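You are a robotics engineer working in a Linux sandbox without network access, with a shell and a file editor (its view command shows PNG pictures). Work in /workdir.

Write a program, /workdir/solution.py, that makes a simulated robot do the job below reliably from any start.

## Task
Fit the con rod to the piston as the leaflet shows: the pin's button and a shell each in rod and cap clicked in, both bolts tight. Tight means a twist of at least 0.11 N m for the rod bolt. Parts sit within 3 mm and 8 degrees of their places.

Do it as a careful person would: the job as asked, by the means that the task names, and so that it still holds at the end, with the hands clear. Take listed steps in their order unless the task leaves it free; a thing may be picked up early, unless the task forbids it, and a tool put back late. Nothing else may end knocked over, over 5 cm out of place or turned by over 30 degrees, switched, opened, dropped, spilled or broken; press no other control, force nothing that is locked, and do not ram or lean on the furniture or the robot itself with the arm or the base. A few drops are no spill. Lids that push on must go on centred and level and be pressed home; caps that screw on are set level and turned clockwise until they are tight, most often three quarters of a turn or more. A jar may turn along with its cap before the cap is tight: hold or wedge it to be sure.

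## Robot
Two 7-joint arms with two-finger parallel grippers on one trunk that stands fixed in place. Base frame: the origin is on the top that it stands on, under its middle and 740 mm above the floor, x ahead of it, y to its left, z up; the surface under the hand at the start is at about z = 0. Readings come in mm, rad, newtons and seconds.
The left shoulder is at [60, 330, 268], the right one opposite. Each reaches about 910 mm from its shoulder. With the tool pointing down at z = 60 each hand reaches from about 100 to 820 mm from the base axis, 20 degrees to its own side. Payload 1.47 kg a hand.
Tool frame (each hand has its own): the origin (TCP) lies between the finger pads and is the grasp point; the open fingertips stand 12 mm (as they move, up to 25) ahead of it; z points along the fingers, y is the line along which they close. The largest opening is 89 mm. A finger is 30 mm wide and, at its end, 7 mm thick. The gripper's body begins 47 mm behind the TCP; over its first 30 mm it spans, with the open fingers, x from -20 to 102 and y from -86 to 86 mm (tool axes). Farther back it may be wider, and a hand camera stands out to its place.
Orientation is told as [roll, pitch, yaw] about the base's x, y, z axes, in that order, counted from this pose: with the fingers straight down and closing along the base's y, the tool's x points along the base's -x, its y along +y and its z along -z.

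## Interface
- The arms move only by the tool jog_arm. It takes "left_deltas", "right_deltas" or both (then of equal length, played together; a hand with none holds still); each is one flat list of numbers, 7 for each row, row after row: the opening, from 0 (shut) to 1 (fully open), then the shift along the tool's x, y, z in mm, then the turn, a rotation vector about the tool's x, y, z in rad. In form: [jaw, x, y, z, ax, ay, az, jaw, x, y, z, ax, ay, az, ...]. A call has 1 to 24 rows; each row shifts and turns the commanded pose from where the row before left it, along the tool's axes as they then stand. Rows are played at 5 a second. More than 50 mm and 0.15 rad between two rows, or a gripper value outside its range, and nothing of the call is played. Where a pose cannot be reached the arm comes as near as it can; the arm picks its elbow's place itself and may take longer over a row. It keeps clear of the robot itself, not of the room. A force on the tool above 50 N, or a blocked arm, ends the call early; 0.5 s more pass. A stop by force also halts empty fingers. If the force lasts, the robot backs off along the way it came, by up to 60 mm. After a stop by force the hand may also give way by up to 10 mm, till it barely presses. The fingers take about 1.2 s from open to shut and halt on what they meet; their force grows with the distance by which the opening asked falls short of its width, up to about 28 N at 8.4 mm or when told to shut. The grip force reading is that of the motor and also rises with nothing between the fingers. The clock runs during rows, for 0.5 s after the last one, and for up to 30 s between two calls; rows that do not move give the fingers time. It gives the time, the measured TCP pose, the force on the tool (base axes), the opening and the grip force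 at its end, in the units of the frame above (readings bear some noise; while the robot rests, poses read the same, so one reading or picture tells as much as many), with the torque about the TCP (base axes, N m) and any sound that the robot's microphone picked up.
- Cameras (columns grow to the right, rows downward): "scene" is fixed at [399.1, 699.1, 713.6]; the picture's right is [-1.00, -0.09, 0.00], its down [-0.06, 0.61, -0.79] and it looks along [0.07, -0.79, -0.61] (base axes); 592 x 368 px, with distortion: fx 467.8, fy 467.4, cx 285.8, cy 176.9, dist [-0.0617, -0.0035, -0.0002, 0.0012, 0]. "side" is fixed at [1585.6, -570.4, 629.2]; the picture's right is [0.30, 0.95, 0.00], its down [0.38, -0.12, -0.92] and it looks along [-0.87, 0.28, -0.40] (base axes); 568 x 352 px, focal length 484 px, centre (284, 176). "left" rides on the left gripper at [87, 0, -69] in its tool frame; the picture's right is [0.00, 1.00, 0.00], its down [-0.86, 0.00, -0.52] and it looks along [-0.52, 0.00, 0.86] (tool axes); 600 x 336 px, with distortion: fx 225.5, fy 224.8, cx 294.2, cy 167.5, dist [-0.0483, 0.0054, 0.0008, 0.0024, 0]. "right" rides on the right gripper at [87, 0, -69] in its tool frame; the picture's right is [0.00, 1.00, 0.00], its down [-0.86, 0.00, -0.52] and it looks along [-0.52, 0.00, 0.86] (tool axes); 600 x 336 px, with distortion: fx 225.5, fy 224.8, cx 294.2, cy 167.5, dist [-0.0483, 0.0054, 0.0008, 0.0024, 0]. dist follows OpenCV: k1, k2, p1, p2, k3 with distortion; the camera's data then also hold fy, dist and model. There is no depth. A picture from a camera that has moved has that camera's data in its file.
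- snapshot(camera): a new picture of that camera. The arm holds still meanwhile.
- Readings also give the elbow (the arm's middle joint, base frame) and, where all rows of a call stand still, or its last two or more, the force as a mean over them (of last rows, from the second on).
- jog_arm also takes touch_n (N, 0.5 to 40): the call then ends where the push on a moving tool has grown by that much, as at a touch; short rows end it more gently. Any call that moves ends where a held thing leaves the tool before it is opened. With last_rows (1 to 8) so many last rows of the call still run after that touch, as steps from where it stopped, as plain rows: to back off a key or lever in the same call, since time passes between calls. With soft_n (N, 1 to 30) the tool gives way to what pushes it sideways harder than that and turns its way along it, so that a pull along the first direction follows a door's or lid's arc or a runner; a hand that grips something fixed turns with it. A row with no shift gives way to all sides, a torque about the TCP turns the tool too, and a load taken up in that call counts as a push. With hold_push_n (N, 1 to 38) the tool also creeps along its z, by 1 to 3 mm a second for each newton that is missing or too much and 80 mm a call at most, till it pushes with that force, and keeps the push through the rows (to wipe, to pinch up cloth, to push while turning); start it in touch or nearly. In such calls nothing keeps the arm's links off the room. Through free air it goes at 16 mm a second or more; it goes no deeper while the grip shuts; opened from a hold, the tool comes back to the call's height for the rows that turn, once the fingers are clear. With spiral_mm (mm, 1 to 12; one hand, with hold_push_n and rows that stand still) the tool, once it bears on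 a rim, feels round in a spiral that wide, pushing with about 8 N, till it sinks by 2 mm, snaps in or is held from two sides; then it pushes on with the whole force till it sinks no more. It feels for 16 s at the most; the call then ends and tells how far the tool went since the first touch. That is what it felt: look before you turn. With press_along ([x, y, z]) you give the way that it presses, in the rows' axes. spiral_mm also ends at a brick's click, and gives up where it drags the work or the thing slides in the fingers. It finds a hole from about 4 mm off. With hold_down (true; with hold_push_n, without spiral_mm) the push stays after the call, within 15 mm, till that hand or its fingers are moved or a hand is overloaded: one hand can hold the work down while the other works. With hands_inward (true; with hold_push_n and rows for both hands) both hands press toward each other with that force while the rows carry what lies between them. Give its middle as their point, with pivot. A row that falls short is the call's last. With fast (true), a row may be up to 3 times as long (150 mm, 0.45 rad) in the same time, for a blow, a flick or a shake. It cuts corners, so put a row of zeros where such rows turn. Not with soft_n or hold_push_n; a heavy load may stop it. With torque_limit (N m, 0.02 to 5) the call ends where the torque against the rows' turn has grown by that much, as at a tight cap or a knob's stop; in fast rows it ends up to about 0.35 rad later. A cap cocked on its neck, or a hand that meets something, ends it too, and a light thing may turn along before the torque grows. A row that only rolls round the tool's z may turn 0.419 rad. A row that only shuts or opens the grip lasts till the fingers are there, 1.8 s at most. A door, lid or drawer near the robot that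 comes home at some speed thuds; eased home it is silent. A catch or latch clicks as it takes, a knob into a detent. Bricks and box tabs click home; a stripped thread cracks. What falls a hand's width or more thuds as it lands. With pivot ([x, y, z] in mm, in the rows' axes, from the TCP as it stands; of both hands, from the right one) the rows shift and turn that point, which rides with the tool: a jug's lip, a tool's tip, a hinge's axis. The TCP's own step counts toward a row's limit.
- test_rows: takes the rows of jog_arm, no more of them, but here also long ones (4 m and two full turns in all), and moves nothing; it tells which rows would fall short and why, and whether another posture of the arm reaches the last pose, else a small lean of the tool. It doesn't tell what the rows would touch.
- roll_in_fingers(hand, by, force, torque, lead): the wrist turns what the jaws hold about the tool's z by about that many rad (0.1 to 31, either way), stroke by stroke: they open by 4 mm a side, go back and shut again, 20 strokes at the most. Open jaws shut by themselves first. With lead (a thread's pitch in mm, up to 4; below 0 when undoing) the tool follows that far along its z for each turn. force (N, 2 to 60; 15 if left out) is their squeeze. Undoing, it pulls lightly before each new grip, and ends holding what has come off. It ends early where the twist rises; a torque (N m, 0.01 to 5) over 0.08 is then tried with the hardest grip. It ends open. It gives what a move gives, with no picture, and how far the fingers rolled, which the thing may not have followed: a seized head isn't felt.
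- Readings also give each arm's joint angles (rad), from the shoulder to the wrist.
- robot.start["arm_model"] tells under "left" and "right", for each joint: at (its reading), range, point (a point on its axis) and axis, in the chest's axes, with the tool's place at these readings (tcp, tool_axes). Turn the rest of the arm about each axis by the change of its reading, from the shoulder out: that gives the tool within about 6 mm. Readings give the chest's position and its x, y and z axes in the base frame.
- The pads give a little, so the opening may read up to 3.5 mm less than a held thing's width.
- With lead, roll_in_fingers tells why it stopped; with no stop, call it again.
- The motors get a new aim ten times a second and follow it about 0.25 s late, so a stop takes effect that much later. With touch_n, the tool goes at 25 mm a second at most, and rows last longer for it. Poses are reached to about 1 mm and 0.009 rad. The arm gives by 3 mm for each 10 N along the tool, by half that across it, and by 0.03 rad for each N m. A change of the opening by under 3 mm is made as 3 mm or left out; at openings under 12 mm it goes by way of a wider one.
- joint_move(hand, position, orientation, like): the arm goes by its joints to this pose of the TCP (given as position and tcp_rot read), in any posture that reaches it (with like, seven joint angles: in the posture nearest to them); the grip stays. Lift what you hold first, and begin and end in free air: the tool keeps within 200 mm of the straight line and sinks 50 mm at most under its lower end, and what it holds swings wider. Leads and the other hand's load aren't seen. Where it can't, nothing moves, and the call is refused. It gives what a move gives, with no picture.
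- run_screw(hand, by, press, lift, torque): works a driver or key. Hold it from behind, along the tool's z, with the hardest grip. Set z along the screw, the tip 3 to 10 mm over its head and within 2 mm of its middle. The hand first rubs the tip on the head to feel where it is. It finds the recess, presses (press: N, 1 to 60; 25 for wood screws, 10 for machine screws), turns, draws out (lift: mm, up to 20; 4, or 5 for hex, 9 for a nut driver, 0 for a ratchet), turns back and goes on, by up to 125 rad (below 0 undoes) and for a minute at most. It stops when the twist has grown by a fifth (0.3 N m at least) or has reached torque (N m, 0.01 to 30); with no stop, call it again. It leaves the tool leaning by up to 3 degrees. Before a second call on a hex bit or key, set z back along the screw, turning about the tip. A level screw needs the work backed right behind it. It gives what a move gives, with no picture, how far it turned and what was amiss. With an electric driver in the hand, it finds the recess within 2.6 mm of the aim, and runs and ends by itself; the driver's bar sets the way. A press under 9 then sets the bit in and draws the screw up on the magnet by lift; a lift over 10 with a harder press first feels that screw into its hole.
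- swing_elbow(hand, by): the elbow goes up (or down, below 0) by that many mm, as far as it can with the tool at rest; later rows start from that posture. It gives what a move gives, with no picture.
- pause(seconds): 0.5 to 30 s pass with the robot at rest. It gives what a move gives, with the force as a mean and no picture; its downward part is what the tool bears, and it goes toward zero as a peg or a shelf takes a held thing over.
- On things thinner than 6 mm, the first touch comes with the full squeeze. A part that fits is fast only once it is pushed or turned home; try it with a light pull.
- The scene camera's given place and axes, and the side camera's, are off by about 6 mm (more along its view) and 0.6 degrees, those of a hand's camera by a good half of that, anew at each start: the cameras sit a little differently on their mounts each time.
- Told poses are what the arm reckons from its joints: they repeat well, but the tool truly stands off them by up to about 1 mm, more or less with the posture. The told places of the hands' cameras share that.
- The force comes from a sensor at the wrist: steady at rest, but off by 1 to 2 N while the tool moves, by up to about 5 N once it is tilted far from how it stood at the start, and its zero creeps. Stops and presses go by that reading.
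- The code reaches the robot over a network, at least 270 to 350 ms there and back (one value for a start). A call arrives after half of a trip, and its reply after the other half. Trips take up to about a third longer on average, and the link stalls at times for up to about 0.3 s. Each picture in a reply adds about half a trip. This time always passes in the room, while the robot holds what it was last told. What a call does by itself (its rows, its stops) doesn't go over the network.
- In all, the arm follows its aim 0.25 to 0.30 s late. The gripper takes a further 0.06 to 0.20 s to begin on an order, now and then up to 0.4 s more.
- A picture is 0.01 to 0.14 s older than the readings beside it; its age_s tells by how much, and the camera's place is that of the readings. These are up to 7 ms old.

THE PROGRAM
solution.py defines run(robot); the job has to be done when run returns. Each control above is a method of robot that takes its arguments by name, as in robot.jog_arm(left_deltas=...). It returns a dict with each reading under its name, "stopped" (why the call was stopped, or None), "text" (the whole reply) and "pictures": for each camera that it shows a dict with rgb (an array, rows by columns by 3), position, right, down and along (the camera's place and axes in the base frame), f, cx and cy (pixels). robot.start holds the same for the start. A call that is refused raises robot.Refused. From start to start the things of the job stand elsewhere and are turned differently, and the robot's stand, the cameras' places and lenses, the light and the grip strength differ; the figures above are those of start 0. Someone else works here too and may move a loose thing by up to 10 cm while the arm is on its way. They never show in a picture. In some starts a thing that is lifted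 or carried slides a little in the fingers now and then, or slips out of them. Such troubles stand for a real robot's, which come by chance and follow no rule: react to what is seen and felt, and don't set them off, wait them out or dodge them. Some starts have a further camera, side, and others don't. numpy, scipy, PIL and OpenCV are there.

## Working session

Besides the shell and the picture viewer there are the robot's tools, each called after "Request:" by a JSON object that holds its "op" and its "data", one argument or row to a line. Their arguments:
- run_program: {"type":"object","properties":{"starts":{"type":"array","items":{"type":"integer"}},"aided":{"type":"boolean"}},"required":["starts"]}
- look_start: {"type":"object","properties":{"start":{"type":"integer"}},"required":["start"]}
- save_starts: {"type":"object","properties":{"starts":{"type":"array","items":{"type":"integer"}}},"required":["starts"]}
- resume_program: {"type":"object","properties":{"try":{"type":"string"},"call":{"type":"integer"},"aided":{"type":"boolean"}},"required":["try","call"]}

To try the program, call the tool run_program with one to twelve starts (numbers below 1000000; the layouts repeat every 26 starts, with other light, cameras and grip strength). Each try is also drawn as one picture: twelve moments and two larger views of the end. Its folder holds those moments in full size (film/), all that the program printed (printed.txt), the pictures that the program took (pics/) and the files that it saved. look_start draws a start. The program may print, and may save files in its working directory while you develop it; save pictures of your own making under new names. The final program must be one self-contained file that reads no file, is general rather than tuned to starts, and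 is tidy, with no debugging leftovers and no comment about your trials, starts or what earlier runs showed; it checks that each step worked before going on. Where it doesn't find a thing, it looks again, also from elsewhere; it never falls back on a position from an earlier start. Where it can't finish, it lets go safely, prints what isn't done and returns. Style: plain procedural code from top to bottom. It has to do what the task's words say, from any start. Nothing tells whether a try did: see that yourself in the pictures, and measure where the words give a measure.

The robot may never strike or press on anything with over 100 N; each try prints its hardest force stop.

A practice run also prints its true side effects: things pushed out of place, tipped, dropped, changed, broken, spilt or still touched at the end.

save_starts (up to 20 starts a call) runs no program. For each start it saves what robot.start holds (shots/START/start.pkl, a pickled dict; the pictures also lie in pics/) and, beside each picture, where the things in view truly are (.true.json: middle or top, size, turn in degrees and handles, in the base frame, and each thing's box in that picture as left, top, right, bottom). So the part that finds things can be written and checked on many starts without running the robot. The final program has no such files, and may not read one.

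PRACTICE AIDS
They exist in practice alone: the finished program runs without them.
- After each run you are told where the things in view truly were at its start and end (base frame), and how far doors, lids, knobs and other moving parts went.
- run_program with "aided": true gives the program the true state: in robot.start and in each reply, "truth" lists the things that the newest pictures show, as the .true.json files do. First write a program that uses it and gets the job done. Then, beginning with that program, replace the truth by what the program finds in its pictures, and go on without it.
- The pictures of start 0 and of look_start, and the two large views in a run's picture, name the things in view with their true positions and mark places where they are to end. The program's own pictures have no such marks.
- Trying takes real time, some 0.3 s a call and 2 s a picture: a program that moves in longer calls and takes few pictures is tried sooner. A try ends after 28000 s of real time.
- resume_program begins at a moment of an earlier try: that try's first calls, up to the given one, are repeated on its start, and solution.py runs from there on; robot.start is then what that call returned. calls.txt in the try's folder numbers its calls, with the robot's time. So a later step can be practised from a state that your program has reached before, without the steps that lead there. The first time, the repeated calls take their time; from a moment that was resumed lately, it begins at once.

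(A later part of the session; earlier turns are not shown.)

```bash
cd /workdir && cat src/57_find.py src/55_look.py
```

```text
# ----------------------------------------------------------------------------------------------
# Finding the loose parts
# ----------------------------------------------------------------------------------------------
def solid_prisms(solid):
    """An obstacle as prisms, in slices so that it still shows where it reaches behind a camera."""
    T, half, radius = solid
    levels = np.linspace(-half[2], half[2], int(half[2] / 25) + 2)
    return placed(T, [tube(*zs, radius) if radius else cuboid(*zip(-half[:2], half[:2]), zs) for zs in zip(levels, levels[1:])])


def standing(skip=()):
    """Prisms of all that stands on the bench for good, or has been fitted, and can hide a part."""
    found = [p for name in (*ROBOT, "cartons") for solid in S["obstacles"][name] for p in solid_prisms(solid)]
    return found + [p for name, (kind, T) in S["fitted"].items() if name not in skip for p in placed(T, PRISMS[kind])]


def arm_mask(view):
    mask = silhouette(view, view["gripper"])
    depth = apply(inv(view["camera"]), view["arms"][:, :3])[:, 2]
    for ball in view["arms"][depth > view["arms"][:, 3]]:
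        across = axes(ball[:3] - view["camera"][:3, 3], EY + 0.3 * EX)[:, :2]
        cv2.fillConvexPoly(mask, np.round(project(view, ball[:3] + circle(ball[3] + 4) @ across.T)).astype(np.int32), 1)
    return mask


def read_bench(view):
    """Adds to a view which pixels show free bench top, and how much each differs from the mat (0 to 1)."""
    blue, green, bright = colours(view)
    rows, columns = green.shape
    pixels = np.stack(np.meshgrid(np.arange(0, columns, 4), np.arange(0, rows, 4)), axis=2) + 1.5
    spots = apply(inv(S["F"]), sight(view, pixels, 0))[..., :2]
    bench = np.all((spots > BENCH_LOW) & (spots < BENCH_HIGH), axis=2).astype(np.uint8)
    covered = cv2.dilate(arm_mask(view) | silhouette(view, standing()), np.ones((5, 5), np.uint8))
    free = (cv2.resize(bench, None, fx=4, fy=4, interpolation=cv2.INTER_NEAREST)[:rows, :columns] > 0) & (covered == 0)
    mat = free & ~blue & (green > 0.6 * np.median(green[free])) if free.any() else free
    usual = []
    for layer in (green, bright):
        small = [cv2.resize((mat * a).astype(np.float32), None, fx=0.25, fy=0.25, interpolation=cv2.INTER_AREA) for a in (layer, 1)]
        total, share = (cv2.GaussianBlur(a, (0, 0), 3.5) + 0.01 * cv2.GaussianBlur(a, (0, 0), 15) + 1e-5 * a.mean() for a in small)
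        usual.append(cv2.resize(total / np.maximum(share, 1e-12), (columns, rows)))
    greyer = np.clip(((usual[0] - green) / np.maximum(usual[0], 0.15) - 0.25) / 0.5, 0, 1)
    lit = np.clip((np.abs(bright - usual[1]) - 0.2) / 0.5, 0, 1)
    view.update(free=free.astype(np.float32), green=green, shade=bright - usual[1], foreign=((1 - (1 - greyer) * (1 - lit)) * free * ~blue).astype(np.float32))
    return view


def find_leaflet(views):
    """The leaflet's pose, from a pale board that has the green mat before it and beside it, and how well that fits."""
    evidence = []
    for view in map(read_bench, views):
        usual = np.percentile(view["green"][view["free"] > 0], 75) if view["free"].any() else 1.0
        mat = np.clip(view["green"] / usual * 4 - 1.5, 0, 1).astype(np.float32)
        evidence.append((view, [(1 - mat) * view["free"] - 2 * mat, (2 * mat - 1) * view["free"]]))
    marks = [(x, -95 + 0.72 * z, z, 0) for x in (-200, -100, 0, 100, 200) for z in (10, 80, 160, 250)]
    marks += [(x, -108, 0, 1) for x in np.arange(-200, 201, 40)] + [(s * 222, y, 0, 1) for s in SIDES for y in (-100, -80)]
    ahead = np.arctan2(S["F"][1, 0], S["F"][0, 0])
    T, score = best_place(evidence, marks, ahead + rad(np.arange(-50, 51, 2)))
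    return fit(views, SHAPES["leaflet"], T, freedoms(T[:3, 3], np.eye(3), (5, 5, 0), (0, 0, 1.2)))[0], score


def surface_points(kind):
    """Points spread over a part's surface, in its own frame."""
    found = []
    for p in PRISMS[kind]:
        grid = np.stack(np.meshgrid(*[np.arange(a + 0.7, b, 1.5) for a, b in zip(p["a"].min(axis=0), p["a"].max(axis=0))]), axis=2).reshape(-1, 2)
        grid = grid[within(p, grid)]
        levels = np.linspace(p["low"] + 0.5, p["high"] - 0.5, int((p["high"] - p["low"]) / 1.5) + 1)
        found.append(apply(p["T"], np.c_[np.tile(grid, (len(levels), 1)), np.repeat(levels, len(grid))]))
    found = np.concatenate(found)
    return found[RANDOM.permutation(len(found))[:2500]]


POINTS = {kind: surface_points(kind) for kind in RESTS}
SIZE = {kind: norm(POINTS[kind] - MIDDLE[kind], axis=1).max() for kind in RESTS}


def stencil(view, kind, T, scale):
    """A part's outline in a view shrunk by scale, with a band round it, and the pixel of its first corner."""
    pixels = (project(view, apply(T, POINTS[kind])) + 0.5) / scale - 0.5
    corner = np.floor(pixels.min(axis=0)).astype(int) - 4
    cells = np.round(pixels - corner).astype(int)
    inside = np.zeros(cells.max(axis=0)[::-1] + 5, np.uint8)
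    inside[cells[:, 1], cells[:, 0]] = 1
    inside = cv2.morphologyEx(inside, cv2.MORPH_CLOSE, np.ones((3, 3), np.uint8))
    return inside.astype(np.float32), (cv2.dilate(inside, np.ones((7, 7), np.uint8)) - inside).astype(np.float32), corner


def cut(image, first, size):
    return sample(image, np.stack(np.meshgrid(np.arange(size[0]), np.arange(size[1])), axis=2) + first)


def guesses(view, wanted, near=None, radius=0.0):
    """Poses at which parts of the wanted kinds and rests would explain a patch that differs from the mat."""
    labels, _ = ndimage.label(ndimage.binary_closing(view["foreign"] > 0.5, iterations=2))
    found = []
    for number, box in enumerate(ndimage.find_objects(labels), 1):
        pixels = np.argwhere(labels[box] == number)[:, ::-1] + [box[1].start, box[0].start]
        spot = sight(view, pixels.mean(axis=0), 12)
        ray = spot - view["camera"][:3, 3]
        grain = (ray @ view["camera"][:3, 2]) / view["focal"][0]
        if grain > 2.6 or -ray[2] < 0.45 * norm(ray) or (near is not None and norm((spot - near)[:2]) > radius + 40):
            continue
        scale = max(1.0, 1.5 / grain)
        shrunk = [cv2.resize(view[name], None, fx=1 / scale, fy=1 / scale, interpolation=cv2.INTER_AREA) for name in ("foreign", "free")]
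        low, high = pixels.min(axis=0) / scale, pixels.max(axis=0) / scale
        for kind, rest in wanted:
            lying, period, rarity = RESTS[kind][rest]
            span = 1.3 * SIZE[kind] / grain / scale + 8
            first = np.minimum(low - span, high - 1.7 * span).astype(int)
            seen, known = (cut(image, first, np.maximum(high + span, low + 1.7 * span) - first) for image in shrunk)
            tries = []
            for angle in rad(np.arange(0, period or 1, 10 if SIZE[kind] > 28 else 15)):
                T = turn(EZ, angle) @ lying
                T = moved(T, (spot - apply(T, MIDDLE[kind])) * [1, 1, 0])
                inside, band, corner = stencil(view, kind, T, scale)
                if not 0.2 < len(pixels) / scale ** 2 / inside.sum() < (60 if rarity < 1 else 3) or np.any(np.greater(inside.shape, seen.shape)):
                    break
                hit, spill, shown = (cv2.matchTemplate(a, b, cv2.TM_CCORR) for a, b in ((seen, inside), (seen, band), (known, inside)))
                overlap = hit / (0.7 * shown + 0.3 * inside.sum() + spill)
                row, column = np.unravel_index(overlap.argmax(), overlap.shape)
                middle = apply(T, MIDDLE[kind])
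                there = sight(view, project(view, middle) + (first + [column, row] - corner) * scale, middle[2])
                tries.append({"overlap": overlap[row, column], "kind": kind, "rest": rest, "T": moved(T, there - middle)})
            found += sorted(tries, key=lambda guess: -guess["overlap"])[:1]
    return [guess for guess in found if guess["overlap"] > 0.3]


def centre(part):
    return apply(part["T"], MIDDLE[part["kind"]])


def looks(views, part):
    """How well a part covers what differs from the mat, how much of it is seen, and how red and how bright it is."""
    sums = np.zeros(5)
    for view in views:
        if framed(view, project(view, centre(part)), 0):
            scale = max(1.0, 250 / norm(centre(part) - view["camera"][:3, 3]))
            inside, band, corner = stencil(view, part["kind"], part["T"], scale)
            area = (np.stack(np.meshgrid(*[np.arange(n) for n in inside.shape[::-1]]), axis=2) + corner + 0.5) * scale - 0.5
            foreign, free, green, shade = (sample(view[name], area) for name in ("foreign", "free", "green", "shade"))
            hit = foreign * inside
            sums += np.array([hit.sum(), (free * inside).sum(), (foreign * band).sum(), (hit * green).sum(), (hit * shade).sum()]) * scale ** 2
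    hit, shown, spill, green, shade = sums
    return hit / (shown + spill + 5), shown, -green / (hit + 1), shade / (hit + 1)


def judge(views, part):
    """The part fitted to the views that show it, with a score from 0 to 1; None if they show too little of it."""
    views = [view for view in views if framed(view, project(view, centre(part)), -10)]
    if looks(views, part)[1] < 25:
        return None
    model = SHAPES[part["kind"]]
    level = fit(views, model, part["T"], freedoms(centre(part), np.eye(3), (2, 2, 0.7), (0, 0, 5)))
    leaning = fit(views, model, level[0], freedoms(centre(part), np.eye(3), (1, 1, 1.5), (5, 5, 3)))
    T, quality = leaning if leaning[1] > level[1] + 0.05 else level
    return {**part, "T": T, "score": quality * likeness(views, {**part, "T": T})}


def identify(views, part):
    """Like judge, but unless the part fits very well as it is, it is tried in all the ways that it can lie."""
    kind, best = part["kind"], judge(views, part)
    if not best or best["score"] > 0.45:
        return best
    ahead, target = (best["T"] @ inv(RESTS[kind][part["rest"]][0]))[:3, 0], project(views[-1], apply(best["T"], POINTS[kind])).mean(axis=0)
    for rest, (lying, period, _) in enumerate(RESTS[kind]):
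        for angle in rad(np.arange(0, period or 1, 15 if SIZE[kind] < 20 else 180)):
            T = turn(EZ, angle + np.arctan2(ahead[1], ahead[0])) @ lying
            middle = apply(T, POINTS[kind].mean(axis=0))
            guess = {**part, "rest": rest, "T": moved(T, sight(views[-1], target, middle[2]) - middle)}
            other = judge(views, guess) if likeness(views, guess) > best["score"] else None
            best = other if other and other["score"] > best["score"] + 0.02 else best
    return best


def likeness(views, part):
    overlap, shown, red, shade = looks(views, part)
    (usual_red, usual_shade), rarity = TINTS[part["kind"]], RESTS[part["kind"]][part["rest"]][2]
    tint = np.exp(-((red - usual_red) / 0.25) ** 2 - ((shade - usual_shade) / 0.7 / (1 + rarity)) ** 2)
    return overlap * tint * shown / (shown + 25) * (1 - 0.15 * rarity)


def clashing(views, a, b):
    """Whether two parts claim the same patch, on the bench or in all the views that show them."""
    if norm(centre(a) - centre(b)) > SIZE[a["kind"]] + SIZE[b["kind"]] + 40:
        return False
    points = [apply(part["T"], POINTS[part["kind"]][:400]) for part in (a, b)]

    def shared(flats):
        gaps = cdist(*[flat[:, :2] for flat in flats])
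        return max(np.mean(gaps.min(axis=0) < 3), np.mean(gaps.min(axis=1) < 3))

    seen = [shared([sight(view, project(view, p), 0) for p in points]) for view in views if framed(view, project(view, centre(a)), 0)]
    return shared(points) > 0.25 or min(seen, default=0) > 0.6


def boxes(kind, T):
    return [block(T @ p["T"], (*p["a"].min(axis=0), p["low"]), (*p["a"].max(axis=0), p["high"])) for p in PRISMS[kind]]


def set_loose(parts):
    kinds = [part["kind"] for part in parts]
    S["loose"] = [{**part, "name": f"loose {part['kind']} {kinds[:number].count(part['kind'])}"} for number, part in enumerate(parts)]
    S["obstacles"] = {name: solids for name, solids in S["obstacles"].items() if not name.startswith("loose")}
    S["obstacles"].update({part["name"]: boxes(part["kind"], part["T"]) for part in S["loose"]})


def trust(part):
    """A part's score, lessened for each time that it was tried in vain at that place."""
    return part["score"] * 0.75 ** sum(kind == part["kind"] and norm(place - centre(part)) < 25 for kind, place in S["tried"])


def review(views, near=None, radius=0.0):
    """Brings the list of loose parts up to date with these views, near a point or all over the bench."""
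    views = [read_bench(view) for view in views]
    wanted = [(kind, rest) for kind in set(S["to fit"]) for rest, (_, _, rarity) in enumerate(RESTS[kind]) if rarity < 1 or kind in S["dropped"]]
    fresh = []
    for guess in sorted((g for view in views for g in guesses(view, wanted, near, radius)), key=lambda g: -g["overlap"]):
        if not any((g["kind"], g["rest"]) == (guess["kind"], guess["rest"]) and norm(centre(g) - centre(guess)) < 6 for g in fresh):
            fresh.append(guess)
    found, kept = [], []
    for part in S["loose"]:
        close = near is not None and norm((centre(part) - near)[:2]) < radius
        found.append(close and judge(views, part) or {**part, "score": min(part["score"], 0.25)})
    for like, guess in sorted(((likeness(views, guess), guess) for guess in fresh), key=lambda entry: -entry[0]):
        if like > 0.22 and not any(part["score"] > 0.7 * like and clashing(views, part, guess) for part in found):
            found += filter(None, [judge(views, guess)])
    for part in sorted(found, key=lambda p: -trust(p) * SIZE[p["kind"]] ** 0.25):
        same = sum(other["kind"] == part["kind"] for other in kept)
        if part["score"] > 0.1 and same < S["to fit"].count(part["kind"]) and not any(clashing(views, part, other) for other in kept):
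            kept.append(part)
    set_loose(kept)


# ----------------------------------------------------------------------------------------------
# Taking pictures and finding the fixture
# ----------------------------------------------------------------------------------------------
BENCH_LOW, BENCH_HIGH = np.array([-660.0, -248.0]), np.array([600.0, 500.0])  # in the fixture's frame


def told_camera(picture):
    return frame(picture["position"], axes(picture["along"], picture["down"]))


def gripper_prisms(hand):
    gap = reading(hand, "finger_gap")
    return placed(pose(hand), finger_prisms(gap) + knuckle_prisms(gap))


def hand_view(hand, picture):
    view = read_picture(picture, pose(hand) @ S["mount"][hand])
    gap = reading(hand, "finger_gap")
    gripper = gripper_prisms(hand) + (gripper_prisms(OTHER[hand]) if gap_between(*map(pose, HANDS))[0] < 200 else [])
    view.update(hand=hand, tool=pose(hand), gap=gap, gripper=gripper, arms=np.concatenate([whole_arm(OTHER[hand]), whole_arm(hand)[np.flatnonzero(LINK < 5)]]))
    return view


def look(hand):
    return hand_view(hand, S["robot"].snapshot(camera=hand)["pictures"][hand])


def mount_ways(view, shifts, turns):
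    return freedoms(view["camera"][:3, 3], view["tool"][:3, :3], (shifts,) * 3, (turns,) * 3)


def finger_sight(view, ways):
    return view, shape(finger_prisms(view["gap"]), 0.8), view["tool"], ways, placed(view["tool"], knuckle_prisms(view["gap"]))


def correct_mount(views, move):
    """Corrects a hand's camera by the move that its first view took for the things that it shows."""
    view = views[0]
    S["mount"][view["hand"]] = mount = inv(displaced(view["tool"], move)) @ view["camera"]
    for view in views:
        view["camera"] = view["tool"] @ mount


def calibrate_on_fingers(views):
    """Finds how a hand's camera sits on its mount from pictures of the hand's own fingers."""
    sights = [finger_sight(view, mount_ways(view, 4, 0.4)) for view in views]
    amount, _ = max((align(sights, True) for _ in range(5)), key=lambda found: found[1])
    correct_mount(views, amount @ sights[0][3])


def calibrate_on_fixture(views, F):
    """Fits the fixture's pose and both cameras' mounts together, and tells how well they fit."""
    for search in (True, False, False):
        if search:
            F = fit(views, SHAPES["fixture"], F, freedoms(F[:3, 3], np.eye(3), (6, 6, 0), (0, 0, 1.5)), placed(F, PRISMS["piston"]))[0]
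        own = np.zeros((15, 6))
        own[12:] = freedoms(F[:3, 3], np.eye(3), (3, 3, 0), (0, 0, 0.5))
        sights, firsts = [], {}
        for view in views:
            ways = np.zeros((15, 6))
            ways[6 * HANDS.index(view["hand"]):][:6] = mount_ways(view, 1.5, 0.4)
            firsts.setdefault(view["hand"], ways)
            sights += [finger_sight(view, ways), (view, SHAPES["fixture"], F, ways + own, view["gripper"] + placed(F, PRISMS["piston"]))]
        amount, quality = align(sights, False)
        F = displaced(F, amount @ own)
        for hand, ways in firsts.items():
            correct_mount([view for view in views if view["hand"] == hand], amount @ ways)
    return F, quality


def colours(view):
    """Where a picture is blue, and how green and how bright it is (as logarithms)."""
    r, g, b = np.moveaxis(cv2.GaussianBlur(view["rgb"], (0, 0), 0.7) + 4, 2, 0)
    return (b > 1.1 * g + 2) & (g > 1.08 * r + 3), np.log(g / r), np.log(r + g + b)


def best_place(evidence, marks, angles):
    """The pose on the bench at which the marks (x, y, z, layer) gather the most evidence, and how much.

    Evidence is a list of views, each with its layers: pictures of what speaks for a mark and against it."""
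    step, pad, size = 6.0, 75, (150, 290)
    grid = np.stack(np.meshgrid(np.arange(-pad, size[0] + pad), np.arange(-pad, size[1] + pad) - size[1] // 2, indexing="ij"), axis=2) * step
    votes = {(z, layer): sum(sample(layers[layer], project(view, np.dstack([grid, np.full(grid.shape[:2], z)]))) for view, layers in evidence)
             for z, layer in {mark[2:] for mark in marks}}
    found = []
    for angle in angles:
        cells = pad + np.round(apply(turn(EZ, angle), np.array(marks)[:, :3]) / step).astype(int)
        score = sum(votes[mark[2:]][i:i + size[0], j:j + size[1]] for mark, (i, j, _) in zip(marks, cells))
        i, j = np.unravel_index(score.argmax(), score.shape)
        found.append((shift(*grid[pad + i, pad + j]) @ turn(EZ, angle), score[i, j] / len(marks)))
    return max(found, key=lambda entry: entry[1])


def rough_fixture(views):
    """The fixture's pose from where the pictures show the blue of its posts and holders."""
    marks = [(s * x, 0, z, 0) for s in SIDES for x, z in ((64, 60), (64, 100), (64, 140), (64, 175), (45, 175))]
    marks += [(0, s * 48, 15, 0) for s in SIDES] + [(x, 45, 5, 0) for x in (190, 250, 310, -420, -355, -290)]
    away = [cv2.distanceTransform((~colours(view)[0]).astype(np.uint8), cv2.DIST_L2, 3) for view in views]
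    return best_place([(view, [np.exp(-(np.minimum(d, 30) / 6) ** 2) - 0.35]) for view, d in zip(views, away)], marks, rad(np.arange(0, 360, 2)))


def view_options(target, distance, slants=(0, 25, 45), azimuths=np.arange(0, 360, 45)):
    """Tool poses from which a hand's camera looks at a point."""
    found = []
    for slant in rad(slants):
        for azimuth in rad(azimuths):
            ahead = np.sin(slant) * heading(azimuth) - np.cos(slant) * EZ
            down = np.cos(slant) * heading(azimuth) + np.sin(slant) * EZ
            for side in SIDES if slant else (1,):
                T = frame(target - distance * ahead, axes(ahead, side * down)) @ inv(S["told mount"]["right"])
                room, height = tool_room([T], gripper_balls(FULL_GAP))
                if min(room[0] - 15, height[0] - S["unknown height"] - 15) > 0:
                    found.append({"poses": [T], "cost": 2.5 * abs(slant - rad(slants[0])) + max(1 - room[0] / 60, 0)})
    return found


def view_from(option):
    hand = take_up(option)
    if hand in S["held"]:
        return examine(hand)
    if reading(hand, "finger_gap") < FULL_GAP - 4:
        set_gap(hand, FULL_GAP)
    return look(hand)


def tour(targets, height):
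    """Views of these points from above, as far as they can be reached."""
    hands = list(S["held"]) or HANDS
    options = [cheapest(view_options(target, height) + view_options(target, height + 120, (40, 55)), hands) for target in targets]
    views = []
    for option in sorted(filter(None, options), key=lambda o: o["hand"]):
        try:
            views.append(view_from(cheapest([option], [option["hand"]]) or option))
        except Trouble as trouble:
            print("a view is left out:", trouble)
    return views


def set_fixture(F):
    S["F"] = F
    S["obstacles"].update(bench_obstacles(F))


def set_leaflet(T):
    S["fitted"]["leaflet"] = ("leaflet", T)
    S["obstacles"]["leaflet"] = [block(T @ shift(y=-96) @ turn(EX, rad(54.3)), (-214, -3, -80), (214, 330, 4)), block(T, (-214, 0, 0), (214, 100, 130))]
```

```bash
cd /workdir && cat src/20_world.py src/58_grasp.py dev.py
```

```text
# ----------------------------------------------------------------------------------------------
# What the arms must keep clear of. An obstacle is an upright rounded box: (pose, half size, radius).
# ----------------------------------------------------------------------------------------------
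S = {}  # everything that is known about the robot and the bench during a run


def block(T, low, high):
    low, high = np.array(low, float), np.array(high, float)
    return T @ frame((low + high) / 2), np.abs(high - low) / 2, 0.0


def drum(T, radius, low, high):
    return T @ shift(z=(low + high) / 2), np.array([0, 0, (high - low) / 2]), float(radius)


BASE, MAST = np.eye(4), shift(-8, 0, 100) @ turn(EY, rad(-13))
FEET = {hand: frame(SHOULDER[hand] * [1, 1, 0]) for hand in HANDS}
ROBOT = {"mast": [drum(BASE, 50, 0, 46), drum(BASE, 36, 46, 84), block(turn(EY, rad(-7)), (-82, -25, 83), (84, 25, 99)),
                  drum(MAST, 22, 0, 900), block(MAST, (-60, -90, 640), (70, 90, 900))],
         **{hand + " pedestal": [drum(foot, 65, 0, 14), drum(foot, 47, 0, 215), block(foot, (-95, -15, 20), (0, 15, 60))]
            for hand, foot in FEET.items()}}
# The room round its fixed parts that the robot does not let its arms enter.
KEEP_OUT = [block(BASE, (-60, -56, 0), (56, 56, 66)), drum(MAST, 42, 0, 900), block(MAST, (-85, -115, 615), (95, 115, 900))]
KEEP_OUT += [drum(foot, *size) for foot in FEET.values() for size in ((79, 0, 95), (71, 95, 215))]


def bench_obstacles(F):
    """The fixture and what is fixed to the bench with it; F is the fixture's pose."""
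    posts = [block(F, (-96, -57, 0), (96, 57, 11))] + [drum(F @ shift(s * 82, t * 43), 7, 0, 18) for s in (-1, 1) for t in (-1, 1)]
    for s in (-1, 1):
        posts += [block(F, (s * 56.5, -16, 0), (s * 71, 16, 171)), block(F, (s * 29.5, -16, 163), (s * 60, 16, 171)),
                  block(F, (s * 34, -16, 171), (s * 72, 16, 185))]
    posts += [drum(F, 50, 0, 22), drum(F, 42, 0, 34), block(F, (-42, -32, 0), (-25, 32, 78)), block(F, (25, -32, 0), (42, 32, 78))]
    piston = [block(F, (-30, -33, 0), (30, 33, 72))]
    holders = [block(F, (164, -94, 0), (196, -66, 21)), block(F, (180, 36, 0), (320, 64, 3)),
               drum(F @ shift(198, 50), 10, 0, 18), drum(F @ shift(250, 50), 9, 0, 36), drum(F @ shift(302, 50), 9, 0, 36),
               block(F, (-432, 32, 0), (-277, 48, 14))]
    return {"posts": posts, "piston": piston, "holders": holders, "wall": [block(F, (-1500, 535, -10), (1500, 700, 1500)), block(F, (-1500, 515, 500), (1500, 700, 1500))],
            "cartons": [block(F, (355, 360, 0), (900, 535, 75))]}


def distances(points, obstacles):
    """Signed distance from each point (... x 3) to the nearest of the obstacles."""
    flat = points.reshape(-1, 3).astype(np.float32)
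    nearest = np.full(len(flat), 200.0, np.float32)
    low, high = flat.min(axis=0), flat.max(axis=0)
    for T, half, radius in obstacles:
        span = np.abs(T[:3, :3]) @ (half + [radius, radius, 0]) + 110
        if np.any(T[:3, 3] - span > high) or np.any(T[:3, 3] + span < low):
            continue
        x, y, z = np.abs(T[:3, :3].T.astype(np.float32) @ (flat - T[:3, 3].astype(np.float32)).T) - half[:, None].astype(np.float32)
        side = np.hypot(np.maximum(x, 0), np.maximum(y, 0)) + np.minimum(np.maximum(x, y), 0) - radius
        nearest = np.minimum(nearest, np.hypot(np.maximum(side, 0), np.maximum(z, 0)) + np.minimum(np.maximum(side, z), 0))
    return nearest.reshape(points.shape[:-1])


def obstacles(skip=()):
    return [solid for name, solids in S["obstacles"].items() if name not in skip for solid in solids]


def tip(gap):
    """How far the fingertips stand ahead of the TCP at this opening."""
    return -30 + np.sqrt(55.0 ** 2 - (gap / 2 - 8.9) ** 2)


def gripper_balls(gap):
    """Balls (x, y, z, radius) in the tool frame that cover the gripper and its camera."""
    y, z = gap / 2, tip(gap)
    elbow = np.array([np.interp(gap, (0, 24, 89), (39, 49, 73)), np.interp(gap, (0, 24, 89), (-45, -50, -68))])
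    joint = np.array([y + 11, z - 46])
    balls = []
    for s in (-1, 1):
        balls += [(x, s * (y + 3.2), z - d, 3.2) for x in (-12, -4, 4, 12) for d in (3, 10, 18, 26, 35)]
        balls += [(x, s * (y + 8), z - d, 4) for x in (-6, 6) for d in (14, 23, 32)]
        balls += [(x, s * joint[0], joint[1], 8) for x in (-8, 8)]
        balls += [(0, s * p[0], p[1], 10) for p in (elbow, (2 * elbow + joint) / 3, (elbow + 2 * joint) / 3)]
        balls += [(x, s * 38, -60, 17) for x in (-5, 15)] + [(4, s * 27, -88, 31), (2, s * 18, -122, 37)]
        balls += [(-44, s * 9, d, 16) for d in (-92, -112)] + [(x, s * 7, d, 15) for x, d in ((88, -88), (96, -79))]
    balls += [(5, s * 12, -70, 26) for s in (-1, 1)]
    return np.array(balls + [(48, 0, -114, 10), (66, 0, -102, 10), (0, 0, -160, 41)], float)


# Balls that cover the right arm: the link that each rides on, its place there, and its radius.
ARM_BALLS = np.array([(0, 0, 0, -10, 54), (0, 0, 75, 0, 57), (1, 0, 78, 55, 54), (1, 0, 70, 105, 56), (1, 0, 5, 135, 56), (2, 8, 0, 215, 52),
                      (3, 0, 22, 0, 56), (3, 0, -25, 0, 57), (3, 0, -68, 0, 55), (3, -36, -68, 45, 55), (3, -66, -56, 82, 53),
                      (3, -72, 0, 88, 54), (3, -77, 0, 150, 47), (4, 0, 0, -142, 46), (4, 0, -42, -100, 42), (4, 0, -57, -52, 42),
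                      (5, 0, -52, 0, 46), (5, 0, 22, 0, 48), (5, -40, 0, 5, 46), (5, -76, 0, 0, 44), (5, -76, 0, 45, 41)], float)
LINK = ARM_BALLS[:, 0]
HAND_BALLS = np.array([(0, s * y, z, r) for s in (-1, 1) for y, z, r in ((22, 0, 24), (32, -60, 33), (20, -110, 39))]
                      + [(0, 0, -160, 41), (-42, 0, -102, 24), (92, 0, -83, 24)], float)


def arm_balls(hand, q):
    """Centres of the balls that cover the arm at joint vectors q, and the tool's rotations and places."""
    Rs, ps = links(hand, q)
    side = np.array([1, MIRROR[hand][0], 1])
    return np.stack([ps[int(b[0])] + Rs[int(b[0])] @ (b[1:4] * side) for b in ARM_BALLS], axis=1), Rs[6], ps[6]


def whole_arm(hand):
    """Balls that cover an arm as it stands, with its gripper and what that holds."""
    centres, R, p = arm_balls(hand, joints(hand)[None])
    tool = tool_balls(hand)
    return np.concatenate([np.c_[centres[0], ARM_BALLS[:, 4]], np.c_[tool[:, :3] @ R[0].T + p[0], tool[:, 3]]])


def tool_balls(hand):
    """A coarse cover of the gripper as it is, with its load."""
    balls = gripper_balls(reading(hand, "finger_gap"))
    fingers = [(0, s * (reading(hand, "finger_gap") / 2 + 4), z, 19) for s in (-1, 1) for z in (12, -12)]
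    return np.concatenate([balls[balls[:, 3] >= 10], fingers, S["held"][hand]["balls"] if hand in S["held"] else np.zeros((0, 4))])


def apart(centres, radii, balls):
    """Least gap between sets of balls (n x m x 3, m) and other balls (k x 4), for each of the n sets."""
    gaps = cdist(centres.reshape(-1, 3), balls[:, :3]) - balls[:, 3]
    return (gaps.min(axis=1).reshape(centres.shape[:2]) - radii).min(axis=1)


def arm_room(hand, q, other=None):
    """Clearance of the links at joint vectors q from the bench, the rest of the robot and each other."""
    centres, R, p = arm_balls(hand, q)
    radii = ARM_BALLS[:, 4]
    room = np.minimum(distances(centres, obstacles([hand + " pedestal"])), centres[:, :, 2]) - radii
    room[:, LINK == 0] += 30
    allowed = (distances(centres[:, LINK > 1], KEEP_OUT) - radii[LINK > 1]).min(axis=1)
    centres = np.concatenate([centres, p[:, None] + HAND_BALLS[:, :3] @ np.swapaxes(R, 1, 2)], axis=1)
    radii, link = np.r_[radii, HAND_BALLS[:, 3]], np.r_[LINK, [7] * len(HAND_BALLS)]
    outer, inner = np.nonzero(link[:, None] - link >= 3)
    folded = (norm(centres[:, outer] - centres[:, inner], axis=2) - radii[outer] - radii[inner]).min(axis=1) - 10
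    room = np.minimum(np.minimum(room.min(axis=1), allowed), folded)
    return room if other is None else np.minimum(room, apart(centres, radii, other) - 12)


def tool_room(poses, balls, skip=(), other=None):
    """Clearance of balls that ride on the tool at these poses: from obstacles, and from the bench top."""
    poses = np.asarray(poses)
    centres = poses[:, None, :3, 3] + balls[:, :3] @ np.swapaxes(poses[:, :3, :3], 1, 2)
    room = (distances(centres, obstacles(skip)) - balls[:, 3]).min(axis=1)
    if other is not None:
        room = np.minimum(room, apart(centres, balls[:, 3], other))
    return room, (centres[:, :, 2] - balls[:, 3]).min(axis=1)


def allowed_room(poses, balls):
    """Clearance of balls that ride on the tool at these poses from the room that the robot keeps them out of."""
    return (distances(poses[:, None, :3, 3] + balls[:, :3] @ np.swapaxes(poses[:, :3, :3], 1, 2), KEEP_OUT) - balls[:, 3]).min(axis=1)


def reading(hand, name):
    return S["reply"][hand + "_" + name]


def joints(hand):
    return np.array(reading(hand, "joint angles")) * MIRROR[hand]


# ----------------------------------------------------------------------------------------------
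# Choosing a hand and a hold
# ----------------------------------------------------------------------------------------------
def holds(point, closing, lead, depth, width, tilts, fits=True, cost=0.0, margin=8.0):
    """Ways to hold a part: dicts with its pose in the tool frame, and whether it can be fitted from there.

    The fingers close along `closing` on `width`, and come at `point` along `lead`, tilted about the closing
    axis. Their foremost edge or corner ends `depth` beyond that point. All this is in the part's frame.
    The tilts come in the order of preference."""
    found = []
    for rank, tilt in enumerate(tilts):
        for side in SIDES:
            R = axes(rot(closing * rad(tilt)) @ lead, side * closing)
            way = lead @ R
            share = np.clip(way[0] / 0.35, -1, 1)
            corner = np.array([13 * share, 0, tip(width) - 2])
            ahead = 2 + 13 * abs(way[0]) * (1 - abs(share))
            tool = frame(np.asarray(point) + lead * (depth - ahead) - R @ corner, R)
            found.append({"part": inv(tool), "pad": corner - 5 * EZ, "width": width, "open": min(width + 2 * margin, FULL_GAP),
                          "fits": fits, "cost": cost + 0.25 * rank})
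    return found


def fingertips(point, tilts=(0,), closing=EX):
    """Ways to set shut fingers on a point of a part."""
    return holds(point, closing, -EZ, 0, 0, tilts, margin=0)


def spins(count):
    return [turn(EZ, a) for a in np.arange(count) * 2 * np.pi / count]


def rolled(found, angles):
    """The same holds further round a ring."""
    return [{**hold, "part": hold["part"] @ turn(EY, rad(angle)), "cost": hold["cost"] + abs(angle) / 20} for angle in angles for hold in found]


SHELL_HOLDS = (rolled(holds((0, 0, -25.1), EY, -EZ, -2.5, 22, (0,)), (0, 18, -18))
               + holds((0, 0, 0), EX, -EZ, 12, 50, (0, 20), False, 0.3) + holds((0, -12, 0), EX, -EZ, 20, 50, (45,), False, 0.5)
               + holds((0, -5, 0), EX, EZ, -1.5, 50, (-60,), False, 0.5))
CAP_HOLDS = (rolled(holds((0, 0, 32.5), EY, -EZ, 12, 24, (0,)), (0, 15, -15)) + holds((32, 0, 0), EY, EZ, 16, 24, (0,), False)
             + holds((27, 0, 0), EY, EZ, 20, 24, (25, -25, 45, -45), False, 0.3) + holds((BOLT_SPAN + 2, 0, 17), EZ, EY, 9, 34, (0, 30, -30), False, 1))
HOLDS = {"rod": holds((0, 0, -78), EX, EY, 9.5, 26.5, (-30, -42, -18, -7), margin=5) + holds((0, 0, -55), EX, EY, 9.5, 29, (10, 28), False),
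         "pin": holds((0, 4, 31.3), EX, -EZ, 15, 23.8, (65, 78, 50, 90)),
         "button": holds((0, 0, 20), EX, -EZ, 6.8, 23.8, (45, 58, 32, 75, 90)) + holds((0, 0, 0), EX, EZ, 8, 11, (0, 25), False)
         + holds((0, 0, 20), EX, -EZ, 8, 23.8, (0,), False),
         "dowel": holds((0, 0, 8), EX, -EZ, 6.5, 12, (0,)) + holds((0, -4, 8), EX, -EZ, 8.3, 12, (22,), cost=0.7)
         + holds((0, 0, 14), EX, -EY, 4.5, 12, (0,), cost=1) + holds((0, 0, 0), EX, -EY, 4.5, 12, (0, 40), False)
         + holds((0, 0, 0), EZ, -EY, 4.5, 16, (0, 40), False),
         "copper shell": SHELL_HOLDS, "bright shell": SHELL_HOLDS, "cap": CAP_HOLDS, "lined cap": CAP_HOLDS,
         "bolt": holds((0, 0, 7), EX, -EY, 6, 16, (35, 22, 48, 10)) + holds((0, 0, 0), EX, -EY, 6, 16, (-15, -35), False)}
SPINS = {kind: spins(12 if kind in ("pin", "button", "dowel", "bolt") else 2) for kind in HOLDS}
SAME = {kind: SPINS[kind] + [UPSIDE_DOWN @ G for G in SPINS[kind] if kind in ("pin", "dowel")] for kind in HOLDS}

ASSEMBLY = ("piston", "rod", "lined cap")  # what the fingers may touch at a seat

# The way of each part into its seat, in the seat's frame: from where it is aimed to where it is let go.
SHELL_WAY = [shift(z=38), shift(z=2.7)]
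WAYS = {"rod": [shift(0, -90, 45), shift(z=45), shift()], "pin": [shift(z=70), shift(z=21)], "button": [shift(z=20), shift(z=0.5)],
        "dowel": [shift(z=20), shift()], "copper shell": SHELL_WAY, "bright shell": SHELL_WAY, "lined cap": [shift(z=24), shift()],
        "bolt": [shift(z=58), shift(z=21)]}


def cover_balls(kind, X):
    """Balls that cover a part at the pose X."""
    cells, member = np.unique(np.round((POINTS[kind] - MIDDLE[kind]) / 18), axis=0, return_inverse=True)
    groups = [apply(X, POINTS[kind][member.ravel() == i]) for i in range(len(cells))]
    return np.array([[*group.mean(axis=0), norm(group - group.mean(axis=0), axis=1).max()] for group in groups])


def passage(poses, gaps, skip):
    """A cost for leading the gripper through the poses with these openings; infinite if it does not fit.

    The fingers may touch the obstacles that are named in skip."""
    stations = np.array(dense(poses, 12, 0.1))
    balls = np.concatenate([gripper_balls(gap) for gap in gaps])
    fingers = balls[:, 3] < 5
    near, low = tool_room(stations, balls[fingers], skip)
    if near.min() < 0.5 or low.min() < 0.8:
        return np.inf
    wide = min(np.min(tool_room(stations, balls[~fingers])), allowed_room(stations, balls).min() + 1.5)
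    return 1.5 * max(1 - near.min() / 6, 0) ** 2 + 2.5 * max(1 - wide / 18, 0) ** 2 if wide > 1.5 else np.inf


def cheapest(options, hands=HANDS, toward=None):
    """The best of options (dicts with poses and a cost) with the hand for it and its postures, or None.

    The more often a step has failed, the more chance has a say, so that it is not tried the same way again."""
    best = None
    options = [{**option, "cost": option["cost"] + RANDOM.uniform(0, 0.6 * np.clip(S["failures"] - 1, 0, 6))} for option in options]
    for option in sorted(options, key=lambda o: o["cost"]):
        if option["cost"] + 0.3 >= (best["cost"] if best else np.inf):
            break
        for hand in hands:
            cost, q = course(hand, option["poses"], toward=toward)
            if len(q) and (not best or option["cost"] + cost[0] < best["cost"]):
                best = {**option, "cost": option["cost"] + cost[0], "postures": q, "hand": hand}
    return best


def pick_options(part, hold):
    """Ways to take a part from the bench with a hold: the poses for a first look, for a second one and for the grasp."""
    found = []
    for G in SAME[part["kind"]]:
        grasp = part["T"] @ G @ inv(hold["part"])
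        too_low = max(1.5 - tool_room([grasp], gripper_balls(hold["width"])[:20])[1][0], 0)
        if grasp[2, 2] > -0.45 or abs(grasp[2, 1]) > 0.55 or too_low > min(hold["width"] / 4, 6):
            continue
        grasp = moved(grasp, too_low * EZ)
        for back, opening, extra in ((EZ, hold["open"], 0), (-grasp[:3, 2], hold["open"], 0.3), (EZ, hold["width"] + 7, 1)):
            poses = [moved(grasp, 50 * back + 60 * EZ), moved(grasp, 50 * back), grasp]
            cost = passage(poses, (opening, hold["width"]), [part["name"]])
            if cost < np.inf:
                found.append({"poses": poses, "hold": hold, "open": opening, "T": part["T"] @ G, "cost": cost + extra + 3 * abs(grasp[2, 1])})
            if cost < 0.5:
                break
    return found


def place_options(seat, turns, way, hold, touched=()):
    """Ways to lead what a hold has along its way into a seat: a pose further out, the poses of that way, and the retreat."""
    found, skip = [], [*ASSEMBLY, *touched] + [part["name"] for part in S["loose"] if gap_between(part["T"], seat)[0] < 5]
    for G in turns:
        poses = [seat @ G @ station @ inv(hold["part"]) for station in way]
        if poses[0][2, 2] > 0.1:
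            continue
        leave = poses[-1] @ shift(z=-55)
        cost = passage([poses[-1], leave], [hold["open"]], skip)
        for first in (moved(poses[0], 55 * EZ), poses[0] @ shift(z=-55)) if cost < np.inf else ():
            more = passage([first, *poses], [hold["width"]], skip)
            if more < np.inf:
                found.append({"poses": [first, *poses, leave], "hold": hold, "turn": G, "cost": max(cost, more)})
            if more < 0.5:
                break
    return found


def swaps(kind, giving):
    """The holds that the other hand can take while one has a part: (cost, number of the hold, its pose in the first tool's frame)."""
    own = np.concatenate([gripper_balls(gap) for gap in (giving["width"], giving["width"] + 8)])
    found = []
    for number, hold in enumerate(HOLDS[kind] if kind in ("pin", "button", "lined cap") else []):
        balls = np.concatenate([gripper_balls(gap) for gap in (hold["width"], hold["open"])])
        poses = np.array([giving["part"] @ G @ inv(hold["part"]) for G in SAME[kind]])
        poses = poses[poses[:, 2, 2] < 0.3]
        if len(poses):
            centres = poses[:, None, :3, 3] + balls[:, :3] @ np.swapaxes(poses[:, :3, :3], 1, 2)
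            room = np.min([apart(centres - back * poses[:, None, :3, 2], balls[:, 3], own) for back in (0, 12)], axis=0)
            found += [(4 + 2 * max(1 - r / 8, 0) ** 2 + 0.5 * (1 + T[2, 2]), number, T) for r, T in zip(room, poses) if r > 1.0]
    return found


def seat_options(kind, seat, hold, gone):
    """Ways to lead a part into its seat with a hold, once the loose parts of some kinds are gone."""
    loose = S["loose"]
    set_loose([part for part in loose if part["kind"] not in gone])
    found = place_options(seat, SPINS[kind], WAYS[kind], hold) if hold["fits"] else []
    set_loose(loose)
    return found


def free_way(kind, seat):
    """The best way into a seat with any hold, were no loose parts about; its cost is infinite if there is none."""
    options = [{**option, "cost": option["cost"] + hold["cost"]} for hold in HOLDS[kind] for option in seat_options(kind, seat, hold, HOLDS)]
    return cheapest(options) or {"cost": np.inf}


def prospects(kind, seat):
    """For each hand and hold, what it would cost to get a part from there into its seat, with two handovers at most,
    and the posture for that if it needs none."""
    found = {}
    for number, hold in enumerate(HOLDS[kind]):
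        options = seat_options(kind, seat, hold, [kind])
        for hand in HANDS:
            best = cheapest(options, [hand])
            found[hand, number] = (best["cost"] + hold["cost"], best["postures"][0]) if best else (np.inf, None)
    offers = [swaps(kind, hold) for hold in HOLDS[kind]]
    for _ in range(2):
        found = {(hand, number): min([found[hand, number]] + [(HOLDS[kind][number]["cost"] + cost + found[OTHER[hand], other][0], None)
                                                              for cost, other, _ in offers[number]], key=lambda entry: entry[0])
                 for hand, number in found}
    return found


def plan_pick(part, onward):
    """The best way to take a part, given the prospects from there on."""
    best, options = None, {}
    for (hand, number), (later, toward) in sorted(onward.items(), key=lambda entry: entry[1][0]):
        if later + 0.5 >= (best["cost"] if best else np.inf):
            break
        if number not in options:
            options[number] = pick_options(part, HOLDS[part["kind"]][number])
        option = cheapest(options[number], [hand], toward)
        if option and (not best or option["cost"] + later < best["cost"]):
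            best = {**option, "cost": option["cost"] + later, "later": later}
    return best

# ---------------- development helpers (not part of the final program)
import time,pickle,os,traceback,sys
np.set_printoptions(precision=2,suppress=True,linewidth=170)
def slim(v): return {**{k:x for k,x in v.items() if k not in ('light','slants','rgb','free','green','shade','foreign')},'rgb':v['rgb'].astype(np.uint8)}
def dump(tag,views=()):
    pickle.dump(dict(views=[slim(v) for v in views],S={k:x for k,x in S.items() if k not in ('robot','reply')},reply={k:x for k,x in S['reply'].items() if k!='pictures'}),open(tag+'.pkl','wb'))
def T2vec(T): return np.r_[T[:3,3],np.degrees(rotvec(T[:3,:3]))]
class Logged:
    def __init__(s,robot): s.r=robot; s.start=robot.start; s.Refused=robot.Refused; s.f=open('log.txt','w'); s.n=0; s.t=time.time()
    def __getattr__(s,name):
        def f(**k):
            short={a[:(1 if 'deltas' in a else 4)]:(len(b)//7 if 'deltas' in a else np.round(b,2).tolist() if isinstance(b,list) else b) for a,b in k.items() if a not in('position','orientation','like','hand')}
            h=k.get('hand') or k.get('camera') or ('left' if 'left_deltas' in k else 'right'); s.n+=1
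            try: r=getattr(s.r,name)(**k)
            except s.Refused as e: s.n-=1; note('  ',name,short,'REFUSED',str(e)[:40],joints(h),np.array(k.get('like',0))*MIRROR[h],np.array(k.get('position',0)).round()); raise
            if not S.get('held'): LAST['left']=np.random.randint(1,6) if np.random.uniform()<STRESS else 999
            elif name in('joint_move','jog_arm') and h in S['held']: LAST['left']=LAST.get('left',999)-1
            if LAST.get('left')==0 and name in('joint_move','jog_arm') and h in S.get('held',{}) and len(S['held'])==1 and LAST.get('drop') and not r['stopped'] and S['jaw'][h]==0 and (name=='joint_move' or S['held'][h]['kind']=='pin' or not k.get('touch_n')):
                LAST['drop']=False; s.r.jog_arm(**{h+'_deltas':[min(1,(S['held'][h]['width']+25)/89),0,0,0,0,0,0]*2}); r=s.r.jog_arm(**{h+'_deltas':[0.]*14}); s.n+=2; r['stopped']='TEST DROP'
            if name=='snapshot': note(s.n,name,h); LAST['truth']=r.get('truth'); return r
            if 'like' in k: open('jm.txt','a').write(' '.join(map(str,[s.n,h,*np.round(k['like'],3),*r[h+'_joint angles'],*(arm_room(h,np.array([k['like'],r[h+'_joint angles']])*MIRROR[h]).round() if 'F' in S else (0,0))]))+'\n')
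            extra=[l for l in r['text'].split('\n') if not l.startswith(('clock','left_','right_','chest','left joints','right joints','stopped','hardest press','stops so far'))]
            note(s.n,name[:5],h[0],short or '',r[h+'_position'],'f',r[h+'_contact_force'],'g',r[h+'_finger_gap'],(r['stopped'] or '').replace('the force on the tool changed by as much as was asked; the commanded pose now lies on the row','touch|').split('|')[0][:150],extra or '',('dq %.2f'%np.abs(np.array(r[h+'_joint angles'])-k['like']).max() if 'like' in k else ''))
            return r
        return f
import re
def note(*a): print(re.sub(r'np.float64|array|[\'(){},]','',' '.join(map(str,a))).replace('  ',' '),file=LOG[0].f,flush=True)
LOG=[]; LAST={}
def logged(robot): LOG.append(Logged(robot)); return LOG[0]
_align=align
def align(sights,search):
    amount,q=_align(sights,search); LAST['all']=LAST.get('all',[])+[([(v,m,displaced(T,amount@w),c) for v,m,T,w,c in sights],q)]; return amount,q
def overlay(tag,sights):
    v=sights[-1][0]; px=[seen_edges(v,m,T,c)[1] for w,m,T,c in sights if w is v]
    a=np.concatenate(px) if len(sights)==1 or tag!='refresh' else px[-1]
    if not len(a): a=np.array([[200,100],[400,300]])
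    lo,hi=np.maximum(a.min(0)-25,0).astype(int),(a.max(0)+25).astype(int); k=min(4,420/(hi-lo).max())
    im=cv2.resize((255*(v['rgb'][lo[1]:hi[1],lo[0]:hi[0],::-1]/255.)**.65).astype(np.uint8),None,fx=k,fy=k,interpolation=cv2.INTER_CUBIC)
    for i,p in enumerate(px):
        for x,y in (p-lo+.5)*k: cv2.circle(im,(int(x),int(y)),0,[(0,0,255),(0,255,255),(255,0,255),(255,255,0)][i%4],-1)
    os.makedirs('dbg',exist_ok=True); cv2.imwrite('dbg/%03d_%s.png'%(LOG[0].n,tag),im)
def watch(name,show):
    f=globals()[name]
    def g(*a,**k):
        LAST['all']=[]; t=time.time(); before=dict(S.get('held',{})); r=f(*a,**k); qs=LAST['all']
        txt=show(r,before,*a)
        if txt is not None:
            note('   #',name,txt,np.array([q for _,q in qs[-4:]]) if name in DRAW else '','%.0fs'%(time.time()-t) if time.time()-t>3 else '')
            if name in DRAW and qs: overlay(name,max(qs[-4:] if name=='refresh' else qs[-1:],key=lambda e:e[1])[0] if name not in('examine','identify') else [(a[0][-1],SHAPES[r['kind']],r['T'],a[0][-1]['gripper'])] if name=='identify' else [(r,SHAPES[S['held'][a[0]]['kind']],r['tool']@S['held'][a[0]]['part'],gripper_prisms(a[0]))])
        return r
    globals()[name]=g
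DRAW=('examine','refresh','insert_and_look','identify')
def _n(o): return o and (o['hand'],[i for k in HOLDS for i,h in enumerate(HOLDS[k]) if h is o['hold']][:1],round(o['cost'],1))
NAMES={'rod':'con rod','pin':'gudgeon pin','button':'pin button','dowel':'ring dowel','copper shell':'copper bearing shell','bright shell':'bright bearing shell','cap':'rod cap','lined cap':'rod cap','bolt':'rod bolt'}
def versus(kind,T,R):
    ts=[t for t in (LAST.get('truth') or []) if t['name']==NAMES[kind]]
    if not ts: return 'TRUE?'
    c=apply(T,MIDDLE[kind]); t=min(ts,key=lambda t:norm(t['centre']-c)); tilt=np.degrees(np.arccos(min(abs(T[2,2]),1)))
    return 'TRUE',((t['centre']-c)@R).round(1),'tilt %d/%.0f'%(t['tilt'],tilt)
watch('examine',lambda r,b,h:(S['held'][h]['kind'],(T2vec(S['held'][h]['part']@inv(b[h]['part'])@frame(b[h]['pad']))-np.r_[b[h]['pad'],0,0,0]).round(1),versus(S['held'][h]['kind'],LAST['tool']@S['held'][h]['part'],pose(h)[:3,:3])))
watch('refresh',lambda r,b,v:(apply(r,v['tool'][:3,3])-v['tool'][:3,3],{n[:3]:T2vec(inv(S['F'])@fitted(n)).round(1).tolist() for n in ('piston','rod','lined cap') if n in S['fitted']},[(t['yaw'],t['centre'][2]) for t in LAST.get('truth') or [] if t['name']=='slipper piston']))
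watch('identify',lambda r,b,vs,p:r and (r['kind'],r['rest'],round(r['score'],2),centre(r).round(),(centre(r)-centre(p)).round(1),versus(r['kind'],r['T'],np.eye(3))))
watch('review',lambda r,b,*a:[(p['kind'][:3]+str(p['rest']),int(100*p['score'])) for p in S['loose']])
watch('fetch',lambda r,b,*a:(r['hand'],round(r['cost'],1),r['poses'][1][:3,2]))
watch('take',lambda r,b,p,o:(p['kind'],_n(o)))
watch('press',lambda r,b,k,*a:(k,round(r,1)))
watch('insert',lambda r,b,n,k,s:(k,(inv(s())@fitted(n))[:3,3].round(1)))
watch('drag_clear',lambda r,b,p:(p['kind'],centre(p).round()));watch('turn_round',lambda r,b:'');watch('lay_aside',lambda r,b,p:p['kind']);watch('put_down',lambda r,b,*a:'');watch('hand_over',lambda r,b,*a:'')
VIEWS=[]
_look=look
def look(hand):
    v=_look(hand); LAST['tool']=v['tool']; LAST['tools']=LAST.get('tools',[])[-3:]+[v['tool']]; m=slim(v); m['rgb']=cv2.imencode('.png',m['rgb'])[1]
    os.makedirs('views',exist_ok=True); pickle.dump(dict(view=m,truth=LAST.get('truth'),S={k:x for k,x in S.items() if k not in ('robot','reply')},reply={k:x for k,x in S['reply'].items() if k!='pictures'}),open('views/%03d.pkl'%LOG[0].n,'wb')); return v
_do_step=do_step
def do_step(name,*a):
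    i=[s[0] for s in STEPS].index(name); LAST['drop']=True; dump('step%d'%i); note('=====',i,name,'call',LOG[0].n,'%.0fs'%(time.time()-LOG[0].t)); _do_step(name,*a)
_print=print
def print(*a,**k):
    if not k and LOG: note('!!!',*a)
    if not k and LOG and sys.exc_info()[0] and sys.exc_info()[0] not in (Trouble,Hopeless): note('Error',traceback.format_exc())
    _print(*a,**k)
_run=run
def run(robot):
    robot=logged(robot)
    try: (resume(robot) if RESUME else _run(robot))
    except Exception: note(traceback.format_exc()); raise
    finally: note('===== end %.0fs'%(time.time()-LOG[0].t)); dump('end')
RESUME=None; STRESS=0
def resume(robot):
    d,i,j=RESUME; S.update(pickle.loads(bytes.fromhex(STATE))); S.update(robot=robot,reply=robot.start)
    for step in STEPS[i:j]: do_step(*step)
```

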